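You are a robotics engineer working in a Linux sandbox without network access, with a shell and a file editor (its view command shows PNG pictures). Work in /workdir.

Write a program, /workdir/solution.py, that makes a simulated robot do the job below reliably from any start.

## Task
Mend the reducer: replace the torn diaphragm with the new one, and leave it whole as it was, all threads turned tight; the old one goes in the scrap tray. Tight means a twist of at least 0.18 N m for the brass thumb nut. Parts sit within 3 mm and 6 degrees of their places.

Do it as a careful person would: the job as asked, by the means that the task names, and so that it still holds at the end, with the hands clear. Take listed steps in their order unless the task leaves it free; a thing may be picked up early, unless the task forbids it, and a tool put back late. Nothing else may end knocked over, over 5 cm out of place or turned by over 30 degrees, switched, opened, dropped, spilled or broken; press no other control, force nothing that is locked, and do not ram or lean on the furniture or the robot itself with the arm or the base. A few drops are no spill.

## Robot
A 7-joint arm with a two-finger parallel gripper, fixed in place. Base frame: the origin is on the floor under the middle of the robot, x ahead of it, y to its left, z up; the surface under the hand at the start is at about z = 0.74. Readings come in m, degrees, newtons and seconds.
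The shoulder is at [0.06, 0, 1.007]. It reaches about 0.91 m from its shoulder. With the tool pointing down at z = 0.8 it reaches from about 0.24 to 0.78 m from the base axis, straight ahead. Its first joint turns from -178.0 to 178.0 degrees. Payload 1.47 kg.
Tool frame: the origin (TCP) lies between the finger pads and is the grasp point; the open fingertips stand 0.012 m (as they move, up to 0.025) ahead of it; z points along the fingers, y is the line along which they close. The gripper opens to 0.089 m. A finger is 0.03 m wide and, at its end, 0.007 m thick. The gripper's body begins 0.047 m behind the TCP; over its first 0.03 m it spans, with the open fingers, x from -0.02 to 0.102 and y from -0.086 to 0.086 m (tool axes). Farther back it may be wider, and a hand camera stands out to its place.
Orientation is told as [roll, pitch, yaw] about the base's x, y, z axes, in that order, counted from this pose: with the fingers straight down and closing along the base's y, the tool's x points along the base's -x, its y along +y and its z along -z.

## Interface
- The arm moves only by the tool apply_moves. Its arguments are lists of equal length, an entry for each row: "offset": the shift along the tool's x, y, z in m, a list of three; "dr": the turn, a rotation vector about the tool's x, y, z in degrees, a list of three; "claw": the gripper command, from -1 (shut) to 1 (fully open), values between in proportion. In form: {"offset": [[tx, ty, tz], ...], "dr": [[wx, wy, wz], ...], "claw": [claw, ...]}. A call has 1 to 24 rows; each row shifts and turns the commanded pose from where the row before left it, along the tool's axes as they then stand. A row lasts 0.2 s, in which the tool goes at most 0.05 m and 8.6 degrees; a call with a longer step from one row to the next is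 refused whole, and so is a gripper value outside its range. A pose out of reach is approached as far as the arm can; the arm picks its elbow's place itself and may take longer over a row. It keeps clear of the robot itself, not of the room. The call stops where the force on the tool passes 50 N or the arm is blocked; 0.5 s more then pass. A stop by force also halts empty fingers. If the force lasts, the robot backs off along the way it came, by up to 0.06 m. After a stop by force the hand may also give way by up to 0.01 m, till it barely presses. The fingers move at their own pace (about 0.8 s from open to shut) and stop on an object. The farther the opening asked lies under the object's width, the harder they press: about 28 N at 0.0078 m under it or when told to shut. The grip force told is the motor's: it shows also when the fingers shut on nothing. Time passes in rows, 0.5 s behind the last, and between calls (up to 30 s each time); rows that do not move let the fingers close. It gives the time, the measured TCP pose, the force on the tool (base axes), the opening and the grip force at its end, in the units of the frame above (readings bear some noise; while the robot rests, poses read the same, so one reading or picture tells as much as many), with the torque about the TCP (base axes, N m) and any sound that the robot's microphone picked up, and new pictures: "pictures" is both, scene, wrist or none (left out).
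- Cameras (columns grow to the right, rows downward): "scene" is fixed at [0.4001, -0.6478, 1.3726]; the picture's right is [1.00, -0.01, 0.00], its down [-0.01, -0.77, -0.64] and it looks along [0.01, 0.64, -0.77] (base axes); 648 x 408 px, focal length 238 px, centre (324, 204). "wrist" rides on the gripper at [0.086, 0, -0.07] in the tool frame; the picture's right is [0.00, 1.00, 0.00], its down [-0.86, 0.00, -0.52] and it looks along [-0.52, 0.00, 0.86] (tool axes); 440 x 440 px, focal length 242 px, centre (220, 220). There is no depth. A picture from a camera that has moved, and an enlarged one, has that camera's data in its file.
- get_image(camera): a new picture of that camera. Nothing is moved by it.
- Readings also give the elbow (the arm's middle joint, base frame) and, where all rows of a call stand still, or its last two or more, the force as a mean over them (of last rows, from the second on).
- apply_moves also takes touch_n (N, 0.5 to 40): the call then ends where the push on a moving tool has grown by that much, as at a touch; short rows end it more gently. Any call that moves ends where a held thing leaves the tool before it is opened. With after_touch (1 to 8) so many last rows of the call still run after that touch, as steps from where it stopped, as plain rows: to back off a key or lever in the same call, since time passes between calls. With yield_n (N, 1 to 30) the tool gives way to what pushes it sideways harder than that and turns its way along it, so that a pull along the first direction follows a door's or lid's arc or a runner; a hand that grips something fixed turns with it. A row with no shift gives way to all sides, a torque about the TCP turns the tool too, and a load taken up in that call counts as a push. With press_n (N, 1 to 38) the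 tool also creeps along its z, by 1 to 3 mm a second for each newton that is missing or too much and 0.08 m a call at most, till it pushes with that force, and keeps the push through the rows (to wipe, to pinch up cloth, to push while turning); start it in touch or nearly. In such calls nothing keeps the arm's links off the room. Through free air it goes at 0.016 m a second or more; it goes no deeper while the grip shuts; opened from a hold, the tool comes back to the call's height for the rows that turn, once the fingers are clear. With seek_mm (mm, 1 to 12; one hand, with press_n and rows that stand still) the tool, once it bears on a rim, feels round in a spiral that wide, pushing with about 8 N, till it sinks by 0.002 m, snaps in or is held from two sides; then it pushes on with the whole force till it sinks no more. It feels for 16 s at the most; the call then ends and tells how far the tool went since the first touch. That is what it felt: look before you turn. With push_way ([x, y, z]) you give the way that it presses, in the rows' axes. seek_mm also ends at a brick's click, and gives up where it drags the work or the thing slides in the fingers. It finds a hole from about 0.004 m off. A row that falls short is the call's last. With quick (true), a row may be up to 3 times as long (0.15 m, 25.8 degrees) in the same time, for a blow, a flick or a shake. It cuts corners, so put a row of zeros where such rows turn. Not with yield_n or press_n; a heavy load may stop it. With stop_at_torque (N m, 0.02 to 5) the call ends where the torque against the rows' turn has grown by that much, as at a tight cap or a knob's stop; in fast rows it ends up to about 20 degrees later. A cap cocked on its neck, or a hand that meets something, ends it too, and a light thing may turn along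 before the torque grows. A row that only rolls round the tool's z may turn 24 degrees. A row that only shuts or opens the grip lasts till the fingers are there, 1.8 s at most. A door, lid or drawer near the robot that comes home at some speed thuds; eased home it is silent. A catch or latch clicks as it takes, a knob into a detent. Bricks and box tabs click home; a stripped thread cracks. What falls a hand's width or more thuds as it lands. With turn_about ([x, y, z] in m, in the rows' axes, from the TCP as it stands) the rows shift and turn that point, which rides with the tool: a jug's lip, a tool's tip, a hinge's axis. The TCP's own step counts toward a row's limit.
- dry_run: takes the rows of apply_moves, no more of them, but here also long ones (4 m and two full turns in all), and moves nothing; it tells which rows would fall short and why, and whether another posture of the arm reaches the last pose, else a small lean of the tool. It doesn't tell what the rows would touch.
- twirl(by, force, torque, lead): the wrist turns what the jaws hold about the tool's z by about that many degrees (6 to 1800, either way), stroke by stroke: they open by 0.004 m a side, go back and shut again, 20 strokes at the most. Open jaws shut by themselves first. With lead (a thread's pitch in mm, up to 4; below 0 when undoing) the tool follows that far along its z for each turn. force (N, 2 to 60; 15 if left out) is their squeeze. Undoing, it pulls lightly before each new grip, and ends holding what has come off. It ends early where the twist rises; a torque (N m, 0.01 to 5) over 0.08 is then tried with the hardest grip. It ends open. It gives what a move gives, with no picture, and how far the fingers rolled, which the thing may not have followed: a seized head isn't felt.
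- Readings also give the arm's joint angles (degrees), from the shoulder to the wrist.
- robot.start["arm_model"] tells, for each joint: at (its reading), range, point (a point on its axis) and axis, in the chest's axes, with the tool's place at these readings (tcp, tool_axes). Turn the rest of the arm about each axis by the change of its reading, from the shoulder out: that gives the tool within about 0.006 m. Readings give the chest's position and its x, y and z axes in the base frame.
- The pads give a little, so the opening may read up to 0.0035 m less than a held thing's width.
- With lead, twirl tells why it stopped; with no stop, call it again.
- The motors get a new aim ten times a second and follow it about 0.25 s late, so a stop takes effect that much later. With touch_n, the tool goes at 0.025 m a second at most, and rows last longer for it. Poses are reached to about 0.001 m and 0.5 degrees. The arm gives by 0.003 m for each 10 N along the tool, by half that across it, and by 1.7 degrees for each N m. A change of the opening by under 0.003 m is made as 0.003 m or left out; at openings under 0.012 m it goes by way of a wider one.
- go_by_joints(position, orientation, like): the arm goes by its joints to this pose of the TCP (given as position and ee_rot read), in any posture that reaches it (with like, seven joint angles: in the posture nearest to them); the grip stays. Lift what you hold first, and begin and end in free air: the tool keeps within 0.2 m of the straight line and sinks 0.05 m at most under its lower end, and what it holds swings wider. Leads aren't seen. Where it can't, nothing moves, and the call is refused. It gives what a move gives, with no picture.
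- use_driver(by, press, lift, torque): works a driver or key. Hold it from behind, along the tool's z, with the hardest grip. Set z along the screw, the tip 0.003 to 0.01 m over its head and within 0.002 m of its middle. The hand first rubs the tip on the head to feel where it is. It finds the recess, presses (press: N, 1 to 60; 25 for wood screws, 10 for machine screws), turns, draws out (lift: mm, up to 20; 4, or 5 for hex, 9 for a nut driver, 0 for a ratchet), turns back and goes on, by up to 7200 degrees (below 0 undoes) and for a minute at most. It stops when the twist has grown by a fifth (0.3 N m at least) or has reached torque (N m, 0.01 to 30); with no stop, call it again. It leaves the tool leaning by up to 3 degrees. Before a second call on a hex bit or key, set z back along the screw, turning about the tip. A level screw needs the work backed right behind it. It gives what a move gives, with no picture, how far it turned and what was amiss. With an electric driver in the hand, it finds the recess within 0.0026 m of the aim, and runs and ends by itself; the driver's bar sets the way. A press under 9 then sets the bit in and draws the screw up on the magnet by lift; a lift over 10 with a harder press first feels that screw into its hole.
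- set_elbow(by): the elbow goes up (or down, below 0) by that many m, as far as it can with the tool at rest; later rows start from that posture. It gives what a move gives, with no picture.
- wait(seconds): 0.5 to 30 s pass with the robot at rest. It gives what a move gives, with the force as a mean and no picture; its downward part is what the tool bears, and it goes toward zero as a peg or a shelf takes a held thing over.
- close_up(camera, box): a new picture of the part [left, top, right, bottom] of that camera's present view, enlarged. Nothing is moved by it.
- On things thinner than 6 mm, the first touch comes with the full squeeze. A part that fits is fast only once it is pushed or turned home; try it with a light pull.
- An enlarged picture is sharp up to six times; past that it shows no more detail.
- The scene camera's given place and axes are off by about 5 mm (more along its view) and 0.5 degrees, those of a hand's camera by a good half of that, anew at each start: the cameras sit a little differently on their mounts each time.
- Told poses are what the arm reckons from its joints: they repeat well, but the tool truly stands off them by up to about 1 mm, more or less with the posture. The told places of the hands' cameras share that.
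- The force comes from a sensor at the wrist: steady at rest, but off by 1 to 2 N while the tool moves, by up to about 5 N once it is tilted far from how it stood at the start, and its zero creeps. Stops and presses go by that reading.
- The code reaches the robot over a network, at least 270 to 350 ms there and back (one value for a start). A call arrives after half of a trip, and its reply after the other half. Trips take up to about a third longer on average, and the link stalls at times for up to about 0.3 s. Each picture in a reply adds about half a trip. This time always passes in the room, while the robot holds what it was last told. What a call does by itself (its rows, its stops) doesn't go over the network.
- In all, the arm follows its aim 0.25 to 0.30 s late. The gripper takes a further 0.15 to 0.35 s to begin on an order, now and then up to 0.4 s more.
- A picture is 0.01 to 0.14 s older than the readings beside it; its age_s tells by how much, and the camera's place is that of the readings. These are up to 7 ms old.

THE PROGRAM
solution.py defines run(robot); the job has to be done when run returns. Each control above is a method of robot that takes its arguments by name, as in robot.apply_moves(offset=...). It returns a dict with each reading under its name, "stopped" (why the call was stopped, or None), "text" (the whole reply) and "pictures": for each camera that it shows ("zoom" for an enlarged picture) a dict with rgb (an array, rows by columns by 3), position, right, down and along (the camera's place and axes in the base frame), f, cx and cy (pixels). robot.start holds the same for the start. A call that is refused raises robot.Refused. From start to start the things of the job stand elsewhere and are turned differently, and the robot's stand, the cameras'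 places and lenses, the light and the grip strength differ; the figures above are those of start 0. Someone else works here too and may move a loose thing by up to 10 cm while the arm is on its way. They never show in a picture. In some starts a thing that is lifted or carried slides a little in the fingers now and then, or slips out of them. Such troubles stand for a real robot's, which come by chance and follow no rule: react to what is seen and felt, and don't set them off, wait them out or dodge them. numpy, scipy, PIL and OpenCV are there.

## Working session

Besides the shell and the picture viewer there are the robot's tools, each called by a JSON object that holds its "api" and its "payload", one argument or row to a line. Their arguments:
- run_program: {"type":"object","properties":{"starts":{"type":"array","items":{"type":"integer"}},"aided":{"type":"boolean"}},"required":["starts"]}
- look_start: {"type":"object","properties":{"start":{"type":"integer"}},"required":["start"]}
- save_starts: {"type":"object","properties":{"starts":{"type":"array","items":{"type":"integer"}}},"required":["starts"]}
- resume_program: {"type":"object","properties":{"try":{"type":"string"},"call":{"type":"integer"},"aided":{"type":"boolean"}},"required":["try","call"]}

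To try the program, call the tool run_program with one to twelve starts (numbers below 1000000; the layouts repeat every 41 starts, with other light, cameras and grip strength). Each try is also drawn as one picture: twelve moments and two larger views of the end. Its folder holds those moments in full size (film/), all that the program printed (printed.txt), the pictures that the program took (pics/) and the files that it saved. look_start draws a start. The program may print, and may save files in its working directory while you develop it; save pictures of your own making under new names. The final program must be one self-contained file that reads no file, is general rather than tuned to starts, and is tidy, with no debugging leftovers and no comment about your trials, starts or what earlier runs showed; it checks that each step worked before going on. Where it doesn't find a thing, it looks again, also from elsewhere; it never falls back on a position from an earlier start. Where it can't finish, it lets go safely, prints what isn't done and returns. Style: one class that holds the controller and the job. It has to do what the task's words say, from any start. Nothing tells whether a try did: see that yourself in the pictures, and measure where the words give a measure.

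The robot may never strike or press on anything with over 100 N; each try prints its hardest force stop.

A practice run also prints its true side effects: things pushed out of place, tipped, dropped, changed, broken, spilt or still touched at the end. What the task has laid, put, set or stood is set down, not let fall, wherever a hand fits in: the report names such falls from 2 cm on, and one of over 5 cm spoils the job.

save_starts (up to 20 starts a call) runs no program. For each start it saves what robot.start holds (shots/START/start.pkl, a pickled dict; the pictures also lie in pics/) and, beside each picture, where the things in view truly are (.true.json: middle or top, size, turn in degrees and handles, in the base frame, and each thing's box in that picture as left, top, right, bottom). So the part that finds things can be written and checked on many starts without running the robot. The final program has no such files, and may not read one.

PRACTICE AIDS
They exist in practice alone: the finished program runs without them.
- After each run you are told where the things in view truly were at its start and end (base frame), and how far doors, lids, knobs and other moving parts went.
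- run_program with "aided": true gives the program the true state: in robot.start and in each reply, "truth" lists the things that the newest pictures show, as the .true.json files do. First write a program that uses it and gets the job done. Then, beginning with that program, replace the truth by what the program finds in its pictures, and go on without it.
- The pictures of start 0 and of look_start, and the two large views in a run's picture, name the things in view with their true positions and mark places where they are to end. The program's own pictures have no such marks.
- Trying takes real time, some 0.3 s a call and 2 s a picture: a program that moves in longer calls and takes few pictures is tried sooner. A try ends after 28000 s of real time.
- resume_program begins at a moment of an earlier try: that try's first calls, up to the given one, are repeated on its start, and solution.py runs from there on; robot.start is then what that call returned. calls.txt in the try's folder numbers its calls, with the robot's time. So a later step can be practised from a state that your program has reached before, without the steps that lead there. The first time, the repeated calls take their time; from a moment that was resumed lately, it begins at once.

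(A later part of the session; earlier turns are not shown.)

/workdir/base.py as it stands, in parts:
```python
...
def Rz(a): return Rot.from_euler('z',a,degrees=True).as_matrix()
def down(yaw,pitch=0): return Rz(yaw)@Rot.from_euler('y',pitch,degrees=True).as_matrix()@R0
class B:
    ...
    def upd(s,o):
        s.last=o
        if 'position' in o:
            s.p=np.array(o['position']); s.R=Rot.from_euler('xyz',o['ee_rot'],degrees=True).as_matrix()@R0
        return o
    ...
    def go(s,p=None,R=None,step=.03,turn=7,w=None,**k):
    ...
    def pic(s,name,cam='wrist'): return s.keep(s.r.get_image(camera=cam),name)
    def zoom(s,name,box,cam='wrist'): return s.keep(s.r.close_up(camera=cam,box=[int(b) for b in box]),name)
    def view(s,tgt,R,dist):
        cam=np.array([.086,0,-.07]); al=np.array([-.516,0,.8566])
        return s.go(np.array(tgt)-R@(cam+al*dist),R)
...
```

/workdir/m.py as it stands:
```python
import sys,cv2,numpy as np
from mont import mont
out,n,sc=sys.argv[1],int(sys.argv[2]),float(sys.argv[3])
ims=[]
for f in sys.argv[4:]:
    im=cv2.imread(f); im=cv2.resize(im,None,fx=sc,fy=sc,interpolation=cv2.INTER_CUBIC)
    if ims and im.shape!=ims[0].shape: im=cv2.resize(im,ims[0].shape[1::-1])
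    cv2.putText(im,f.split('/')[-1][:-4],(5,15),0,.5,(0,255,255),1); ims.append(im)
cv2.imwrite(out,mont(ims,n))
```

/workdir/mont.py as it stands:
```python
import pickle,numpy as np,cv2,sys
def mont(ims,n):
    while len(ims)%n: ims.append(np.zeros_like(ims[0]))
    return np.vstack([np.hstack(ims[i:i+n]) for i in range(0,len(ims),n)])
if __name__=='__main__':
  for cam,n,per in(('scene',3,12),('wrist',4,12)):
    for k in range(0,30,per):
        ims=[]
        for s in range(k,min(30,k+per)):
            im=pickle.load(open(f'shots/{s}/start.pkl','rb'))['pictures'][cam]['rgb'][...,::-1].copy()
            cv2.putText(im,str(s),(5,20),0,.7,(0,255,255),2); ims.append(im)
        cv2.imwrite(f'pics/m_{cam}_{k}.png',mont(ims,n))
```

{"api": "resume_program", "payload": {
  "try": "009_start2",
  "call": 223,
  "aided": true
}}

```text
start 2: the program ran to its end; ended at 814 s after 133 calls; force stops 0; side effects: rd nut is still touched; picture: runs/010_start2/film.png
truly, at the start (base frame, m): diaphragm middle [0.679, 0.167, 0.751], turned -160.0 degrees; reducer cover middle [0.673, 0.0, 0.827], turned -90.0 degrees; brass thumb nut middle [0.72, 0.0, 0.817], turned -90.0 degrees; brass thumb nut middle [0.63, 0.052, 0.817], turned -90.0 degrees; brass thumb nut middle [0.63, -0.052, 0.817], turned -90.0 degrees; torn diaphragm middle [0.673, 0.0, 0.809], turned -90.0 degrees; scrap top [0.692, -0.194, 0.744], turned -94.0 degrees
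truly, at the end (base frame, m): diaphragm middle [0.679, 0.167, 0.751], turned -160.0 degrees; reducer cover middle [0.673, 0.0, 0.826], turned -90.0 degrees; brass thumb nut middle [0.499, -0.089, 0.752], turned -90.0 degrees; brass thumb nut middle [0.501, 0.03, 0.752], turned 88.0 degrees; brass thumb nut middle [0.63, -0.052, 0.822], turned 1.0 degrees; torn diaphragm middle [0.693, -0.194, 0.755], turned -90.0 degrees; scrap top [0.692, -0.194, 0.744], turned -94.0 degrees; scrap tray middle [0.692, -0.194, 0.757], turned -94.0 degrees; reducer leaflet middle [0.999, -0.016, 0.873], turned -98.0 degrees; carton leaflet middle [0.795, -0.427, 0.873], turned 0.0 degrees
.7 p [0.4988, -0.0298, 0.7718] rot [0.2, -0.1, -0.2] F [0.4, -0.6, -0.4] M [0.07, 0.07, 0.0] w 0.0456 g 0.0 stop  {}
go [ 0.499 -0.029  0.772] t 779.7 p [0.499, -0.0278, 0.7718] rot [-0.2, -0.4, -0.2] F [0.3, -0.4, -0.4] M [0.04, 0.05, 0.0] w 0.0456 g 0.0 stop  {}
go [ 0.499 -0.029  0.772] t 780.8 p [0.4991, -0.0296, 0.772] rot [0.0, 0.3, 0.3] F [0.5, -0.3, -0.6] M [0.02, 0.07, -0.01] w 0.0456 g 0.0 stop  {}
grip t 782.5 p [0.499, -0.0297, 0.772] rot [-0.1, 0.3, 0.3] F [0.4, -0.3, -0.4] M [0.0, 0.06, -0.01] w 0.0257 g 27.7 stop  {}
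go [ 0.499 -0.029  0.87 ] t 784.1 p [0.499, -0.0291, 0.8705] rot [-0.1, 0.3, 0.3] F [0.4, -0.1, -1.1] M [-0.01, 0.05, -0.01] w 0.0257 g 27.7 stop  {}
go [ 0.63  -0.052  0.87 ] t 786.0 p [0.6307, -0.0529, 0.8695] rot [-0.1, 0.2, 0.3] F [0.0, -0.5, -1.3] M [0.05, 0.0, -0.01] w 0.0257 g 28.5 stop  {}
go [ 0.63  -0.052  0.848] t 787.9 p [0.6295, -0.051, 0.8482] rot [-0.1, 0.2, 0.1] F [0.3, 0.0, -1.3] M [-0.01, 0.04, -0.02] w 0.0257 g 28.7 stop  {}
go [ 0.63  -0.052  0.848] t 789.0 p [0.6305, -0.052, 0.8479] rot [0.2, -0.2, -0.1] F [0.1, -0.1, -1.2] M [-0.01, 0.02, -0.02] w 0.0257 g 27.9 stop  {}
go [ 0.63  -0.052  0.848] t 790.0 p [0.6298, -0.0526, 0.8483] rot [-0.1, 0.3, -0.1] F [0.2, -0.4, -1.1] M [0.04, 0.03, -0.01] w 0.0257 g 27.7 stop  {}
S [0.6297, -0.0526, 0.8472] [0.38, -0.47, -1.08] [0.04, 0.05, -0.01] 0.0257 [([0.629, -0.052], 0.815, -89.0, 0)] 
S [0.6297, -0.0525, 0.846] [0.35, -0.42, -1.18] [0.04, 0.05, -0.01] 0.0257 [([0.629, -0.052], 0.814, -89.0, 0)] 
S [0.6298, -0.0526, 0.8449] [0.42, -0.46, -1.18] [0.05, 0.05, -0.01] 0.0257 [([0.629, -0.052], 0.813, -89.0, 0)] 
S [0.63, -0.0526, 0.8438] [1.02, -0.62, -1.09] [0.03, 0.04, -0.01] 0.0257 [([0.63, -0.052], 0.811, -89.0, 0)] 
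S [0.63, -0.0526, 0.8437] [1.6, -0.86, -1.1] [0.03, 0.04, 0.0] 0.0257 [([0.63, -0.052], 0.811, -89.0, 0)] 
S [0.6301, -0.0528, 0.8427] [3.21, -2.12, -0.8] [0.01, 0.02, -0.01] 0.0257 [([0.63, -0.052], 0.81, -89.0, 0)] 
S [0.6301, -0.0528, 0.8427] [2.11, -2.44, 1.13] [0.0, 0.03, -0.01] 0.0257 [([0.63, -0.052], 0.81, -89.0, 0)] 
S [0.6301, -0.0528, 0.8419] [1.6, -2.18, 3.07] [0.04, 0.12, 0.0] 0.0257 [([0.63, -0.052], 0.81, 1.0, 0)] 
S [0.6301, -0.0528, 0.8419] [2.28, -2.14, 1.59] [0.04, 0.09, -0.01] 0.0257 [([0.63, -0.052], 0.81, 1.0, 0)] 
S [0.6301, -0.0528, 0.8419] [2.89, -1.99, 0.01] [0.03, 0.07, 0.0] 0.0257 [([0.63, -0.052], 0.81, 1.0, 0)] 
S [0.6301, -0.0528, 0.8419] [3.49, -1.84, -1.56] [0.05, 0.03, -0.01] 0.0257 [([0.63, -0.052], 0.81, 1.0, 0)]
```

```bash
cd /workdir; grep -v -E "^go.*stop  \{" runs/010*/printed.txt | cut -c1-150|head -62; R=$(ls -d runs/010*); python3 m.py pics/a.png 4 1 $R/{a1z,a2z,b1z,c1z,d0,d1z,d2z,e1z}.png
```

```text
grip t 612.2 p [0.6714, 0.1559, 0.8529] rot [0.2, -0.1, 43.5] F [0.3, -0.5, -0.2] M [0.05, 0.04, -0.01] w 0.0 g 20.8 stop  {}
   T [('diaphragm', [0.679, 0.167, 0.751], -160.0, 0, [0.74, 0.762])]
S [0.6598, -0.0001, 0.8441] [0.3, -0.46, -0.29] [0.05, 0.04, 0.0] 0.0 [] 
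S [0.6601, 0.0, 0.8419] [0.43, -0.44, -0.27] [0.05, 0.08, 0.0] 0.0 [] 
S [0.66, -0.0001, 0.8397] [0.36, -0.36, -0.27] [0.02, 0.05, -0.01] 0.0 [] 
S [0.66, -0.0001, 0.8379] [0.33, -0.43, -0.22] [0.03, 0.03, -0.01] 0.0 [] 
S [0.66, -0.0001, 0.8358] [0.29, -0.42, -0.23] [0.04, 0.04, 0.0] 0.0 [] 
S [0.66, -0.0, 0.8337] [0.42, -0.39, -0.17] [0.04, 0.05, -0.01] 0.0 [] 
S [0.66, -0.0, 0.8318] [0.43, -0.33, -0.39] [0.02, 0.05, 0.0] 0.0 [] 
S [0.66, 0.0, 0.8298] [0.25, -0.47, -0.44] [0.05, 0.04, 0.0] 0.0 [] 
S [0.6598, -0.0001, 0.8277] [0.18, -0.44, -0.29] [0.04, 0.02, -0.01] 0.0 [] 
S [0.6601, -0.0002, 0.8257] [0.05, -0.55, -0.24] [0.06, 0.01, 0.0] 0.0 [] 
grip t 639.7 p [0.6601, -0.0002, 0.8257] rot [-0.3, 0.0, 0.1] F [0.1, -0.6, -0.3] M [0.06, 0.0, -0.01] w 0.0347 g 0.1 stop  {}
grip t 653.0 p [0.4406, -0.0995, 0.7661] rot [0.1, 0.0, -0.1] F [0.4, -0.4, -0.5] M [0.06, 0.06, -0.01] w 0.0367 g 27.1 stop  {}
S [0.6604, 0.0, 0.8483] [0.25, -0.39, -0.5] [0.03, 0.03, 0.0] 0.0367 [([0.661, 0.001], 0.822, -90.0, 0)] 
S [0.6605, 0.0, 0.8463] [0.34, -0.37, -0.64] [0.02, 0.05, 0.0] 0.0367 [([0.661, 0.001], 0.82, -90.0, 0)] 
S [0.6604, 0.0, 0.8444] [0.18, -0.52, -0.5] [0.05, 0.04, -0.01] 0.0367 [([0.661, 0.001], 0.818, -90.0, 0)] 
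S [0.6604, -0.0001, 0.8419] [0.29, -0.41, -0.44] [0.04, 0.04, -0.01] 0.0367 [([0.661, 0.001], 0.816, -90.0, 0)] 
S [0.6605, -0.0, 0.8402] [0.31, -0.32, -0.53] [0.02, 0.04, 0.0] 0.0367 [([0.661, 0.001], 0.814, -90.0, 0)] 
S [0.6606, -0.0001, 0.8381] [0.28, -0.24, -0.52] [0.01, 0.05, 0.0] 0.0367 [([0.661, 0.001], 0.812, -90.0, 0)] 
S [0.6606, -0.0, 0.8359] [0.44, -0.37, -0.56] [0.05, 0.08, -0.01] 0.0367 [([0.661, 0.001], 0.81, -90.0, 0)] 
S [0.6605, -0.0002, 0.8338] [0.36, -0.25, -0.37] [0.01, 0.06, 0.0] 0.0367 [([0.661, 0.0], 0.808, -90.0, 0)] 
S [0.6605, -0.0001, 0.832] [0.38, -0.45, -0.33] [0.05, 0.04, -0.01] 0.0367 [([0.661, 0.0], 0.806, -90.0, 0)] 
S [0.6603, -0.0001, 0.8298] [0.44, -0.19, -0.39] [0.0, 0.06, -0.01] 0.0367 [([0.661, 0.0], 0.804, -90.0, 0)] 
S [0.6606, -0.0002, 0.8278] [0.19, -0.23, -0.3] [0.01, 0.03, -0.01] 0.0367 [([0.661, 0.0], 0.802, -90.0, 0)] 
S [0.6606, -0.0003, 0.8257] [0.19, -0.33, -0.37] [0.02, 0.03, -0.01] 0.0367 [([0.661, 0.0], 0.799, -90.0, 0)] 
grip t 685.0 p [0.6606, -0.0004, 0.8257] rot [0.0, 0.0, -0.1] F [0.1, -0.4, -0.3] M [0.04, 0.03, -0.01] w 0.0601 g 0.0 stop  {}
grip t 697.3 p [0.44, -0.0285, 0.776] rot [-0.4, -0.2, 0.3] F [0.3, -0.2, -0.6] M [0.02, 0.04, -0.01] w 0.0281 g 18.8 stop  {}
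S [0.6602, -0.0006, 0.8564] [0.25, -0.45, -0.61] [0.04, 0.03, 0.0] 0.0281 [([0.661, 0.0], 0.82, -90.0, 1)] 
S [0.6603, -0.0005, 0.8542] [0.38, -0.25, -0.59] [0.02, 0.07, -0.01] 0.0281 [([0.661, 0.0], 0.818, -90.0, 1)] 
S [0.6603, -0.0004, 0.852] [0.24, -0.12, -0.54] [0.01, 0.03, -0.01] 0.0281 [([0.661, 0.0], 0.816, -90.0, 1)] 
S [0.6602, -0.0007, 0.8499] [0.13, -0.28, -0.61] [0.02, 0.02, -0.01] 0.0281 [([0.661, 0.0], 0.814, -90.0, 1)] 
S [0.6603, -0.0004, 0.8475] [-0.01, -0.28, -0.78] [0.03, -0.01, -0.01] 0.0281 [([0.661, 0.0], 0.811, -90.0, 1)] 
S [0.6601, -0.0004, 0.8456] [0.13, -0.32, -0.75] [0.03, 0.03, -0.01] 0.0281 [([0.661, 0.0], 0.809, -90.0, 1)] 
S [0.6603, -0.0004, 0.8437] [0.31, -0.29, 0.23] [0.03, -0.01, 0.0] 0.0281 [([0.661, 0.0], 0.808, -90.0, 1)] 
S [0.6603, -0.0004, 0.8437] [-0.56, -0.68, 3.11] [0.05, 0.05, 0.01] 0.0281 [([0.661, 0.0], 0.808, -90.0, 1)] 
grip t 722.1 p [0.6604, -0.0003, 0.8419] rot [0.1, 0.0, 0.4] F [0.3, -0.2, -0.5] M [0.02, 0.05, 0.0] w 0.0499 g 0.0 stop  {}
grip t 734.7 p [0.4805, 0.1306, 0.7851] rot [-0.1, -0.7, 0.3] F [0.2, -0.4, -0.5] M [0.05, -0.06, 0.0] w 0.048 g 27.9 stop  {}
S [0.6604, -0.0007, 0.8844] [0.3, -0.47, -1.96] [0.05, 0.05, -0.01] 0.048 [([0.674, 0.0], 0.838, -90.0, 1)] 
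S [0.6606, -0.0004, 0.878] [0.26, -0.29, -1.94] [0.01, 0.04, 0.0] 0.048 [([0.674, 0.0], 0.832, -90.0, 1)] 
S [0.6607, -0.0003, 0.8722] [0.1, -0.36, -2.07] [0.04, 0.01, 0.0] 0.048 [([0.674, 0.0], 0.826, -90.0, 1)] 
S [0.6602, -0.0002, 0.8658] [0.21, -0.41, -2.05] [0.03, 0.02, 0.0] 0.048 [([0.674, 0.0], 0.819, -90.0, 1)] 
S [0.6606, -0.0002, 0.8603] [0.29, -0.48, -2.13] [0.05, 0.04, -0.01] 0.048 [([0.674, 0.0], 0.814, -90.0, 1)] 
S [0.6608, -0.0003, 0.8582] [0.33, -0.42, -2.19] [0.04, 0.05, -0.01] 0.048 [([0.674, 0.0], 0.812, -90.0, 1)] 
S [0.6607, -0.0003, 0.8561] [0.38, -0.46, -2.01] [0.04, 0.06, -0.01] 0.048 [([0.674, 0.0], 0.81, -90.0, 1)] 
S [0.661, -0.0005, 0.8548] [0.06, -0.78, -1.22] [0.03, 0.02, -0.03] 0.048 [([0.674, 0.0], 0.809, -90.0, 1)] 
S [0.6605, -0.0006, 0.852] [-0.26, -0.55, -2.04] [0.05, 0.07, -0.03] 0.048 [([0.674, 0.0], 0.806, -90.0, 0)] 
S [0.6605, -0.0007, 0.8502] [0.15, -0.32, -2.04] [0.02, 0.06, 0.0] 0.048 [([0.674, 0.0], 0.804, -90.0, 0)] 
S [0.6604, -0.0004, 0.8479] [0.13, -0.39, -2.13] [0.03, 0.03, 0.01] 0.048 [([0.674, 0.0], 0.802, -90.0, 0)] 
S [0.6604, -0.0007, 0.8463] [0.02, -0.1, -1.57] [0.06, 0.03, -0.02] 0.048 [([0.674, 0.0], 0.801, -90.0, 0)] 
S [0.6604, -0.0008, 0.8436] [0.22, -0.37, -2.15] [0.02, 0.04, -0.02] 0.048 [([0.674, 0.0], 0.798, -90.0, 0)] 
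S [0.6604, -0.0008, 0.8431] [-0.38, -0.61, 0.13] [0.02, 0.0, -0.05] 0.048 [([0.674, 0.0], 0.798, -90.0, 0)] 
grip t 770.6 p [0.6605, -0.0006, 0.842] rot [-0.1, 0.2, 0.3] F [0.4, -0.5, -0.6] M [0.05, 0.05, 0.0] w 0.0706 g 0.1 stop  {}
grip t 782.5 p [0.499, -0.0297, 0.772] rot [-0.1, 0.3, 0.3] F [0.4, -0.3, -0.4] M [0.0, 0.06, -0.01] w 0.0257 g 27.7 stop  {}
S [0.6297, -0.0526, 0.8472] [0.38, -0.47, -1.08] [0.04, 0.05, -0.01] 0.0257 [([0.629, -0.052], 0.815, -89.0, 0)] 
S [0.6297, -0.0525, 0.846] [0.35, -0.42, -1.18] [0.04, 0.05, -0.01] 0.0257 [([0.629, -0.052], 0.814, -89.0, 0)] 
S [0.6298, -0.0526, 0.8449] [0.42, -0.46, -1.18] [0.05, 0.05, -0.01] 0.0257 [([0.629, -0.052], 0.813, -89.0, 0)] 
S [0.63, -0.0526, 0.8438] [1.02, -0.62, -1.09] [0.03, 0.04, -0.01] 0.0257 [([0.63, -0.052], 0.811, -89.0, 0)] 
S [0.63, -0.0526, 0.8437] [1.6, -0.86, -1.1] [0.03, 0.04, 0.0] 0.0257 [([0.63, -0.052], 0.811, -89.0, 0)] 
S [0.6301, -0.0528, 0.8427] [3.21, -2.12, -0.8] [0.01, 0.02, -0.01] 0.0257 [([0.63, -0.052], 0.81, -89.0, 0)] 
S [0.6301, -0.0528, 0.8427] [2.11, -2.44, 1.13] [0.0, 0.03, -0.01] 0.0257 [([0.63, -0.052], 0.81, -89.0, 0)] 
S [0.6301, -0.0528, 0.8419] [1.6, -2.18, 3.07] [0.04, 0.12, 0.0] 0.0257 [([0.63, -0.052], 0.81, 1.0, 0)] 
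```

View /workdir/pics/a.png

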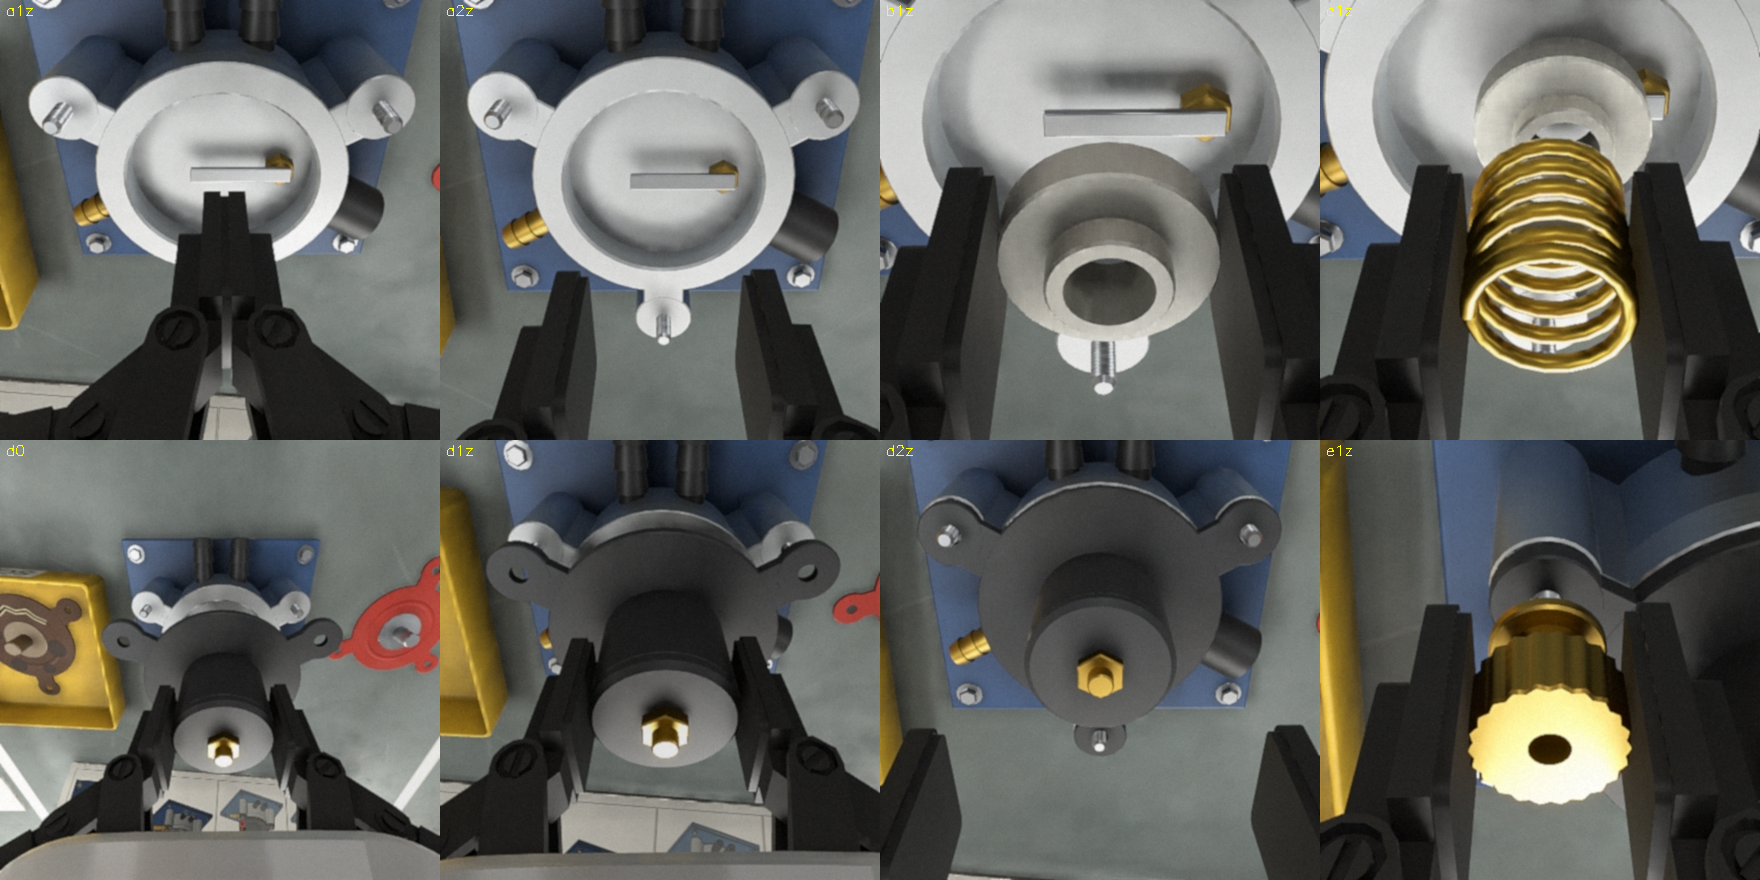

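```bash
cd /workdir; head -2 runs/010*/printed.txt | cut -c150-400; cat > e7.py <<'E'
def run(robot):
    b=B(robot)
    t=[t for t in robot.start['truth'] if t['name']=='reducer cover'][0]
    a=t['yaw']+90; u=Rz(a)[:,0]; c=np.array([*t['centre'][:2],.83])-.0128*u
    az=np.degrees(np.arctan2(c[1],c[0]-.06))
    p=np.array([.06,0,1.08])+Rz(az)[:,0]*.42
    try:
        o=b.upd(robot.go_by_joints(position=p.tolist(),orientation=[0,0,(az+360)%360-180],like=[az,0,0,100,0,80,0])); print(o['text'])
    except robot.Refused as e: print('REF',e); return
    b.pic('v0')
    b.view(c-[0,0,.09],down(az+180,-25),.4); b.pic('v1'); print(b.last['joint angles'])
    k=0
    for yaw,pitch,dist in[(180,0,.2),(180,25,.2),(120,10,.2),(60,0,.2),(150,0,.25),(240,10,.2),(300,0,.2),(180,0,.17)]:
        b.view(c,down(a+yaw,pitch),dist); print(b.last['joint angles'],b.last["joints allow a turn about the tool's z of"]); h=22/dist
        b.zoom('cal%d'%k,[220-h,220-h,220+h,220+h]); k+=1
    b.go(c+[0,0,.07],down(a+180))
    for d in [(.0005,0,0)]*3+[(-.0005,0,0)]*3+[(0,.0005,0)]*3+[(0,-.0005,0)]*3+[(0,0,.0005)]*2+[(0,0,-.0005)]*2+[(0,0,0)]*2+[(0,.0002,0),(0,-.0002,0),(.0002,0,0),(-.0002,0,0)]:
        p0=b.p.copy(); b.upd(robot.apply_moves(offset=[list(d)],dr=[[0,0,0]],claw=[1])); print('D',np.array(d)*1000,(b.R.T@(b.p-p0)*1000).round(1),b.last['ee_rot'])
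    print(robot.dry_run(offset=[[.3,0,0]],dr=[[0,0,0]],claw=[1]))
    print(robot.dry_run(offset=[[0,0,0]],dr=[[0,0,10]],claw=[1]))
E
sed -i 's/down(az+180,-25)/down(az+180,25)/' e7.py; cat base.py e7.py > solution.py
```

```text
t of reach, approached as far as the arm can': 'row 7 (row 7: joint 7 at its end (1 is at the shoulder); short by 0.004 m and 1.0 degrees)'}
t of reach, approached as far as the arm can': 'row 4 (row 4: joint 7 at its end (1 is at the shoulder); short by 0.004 m and 1.0 degrees)'}
```

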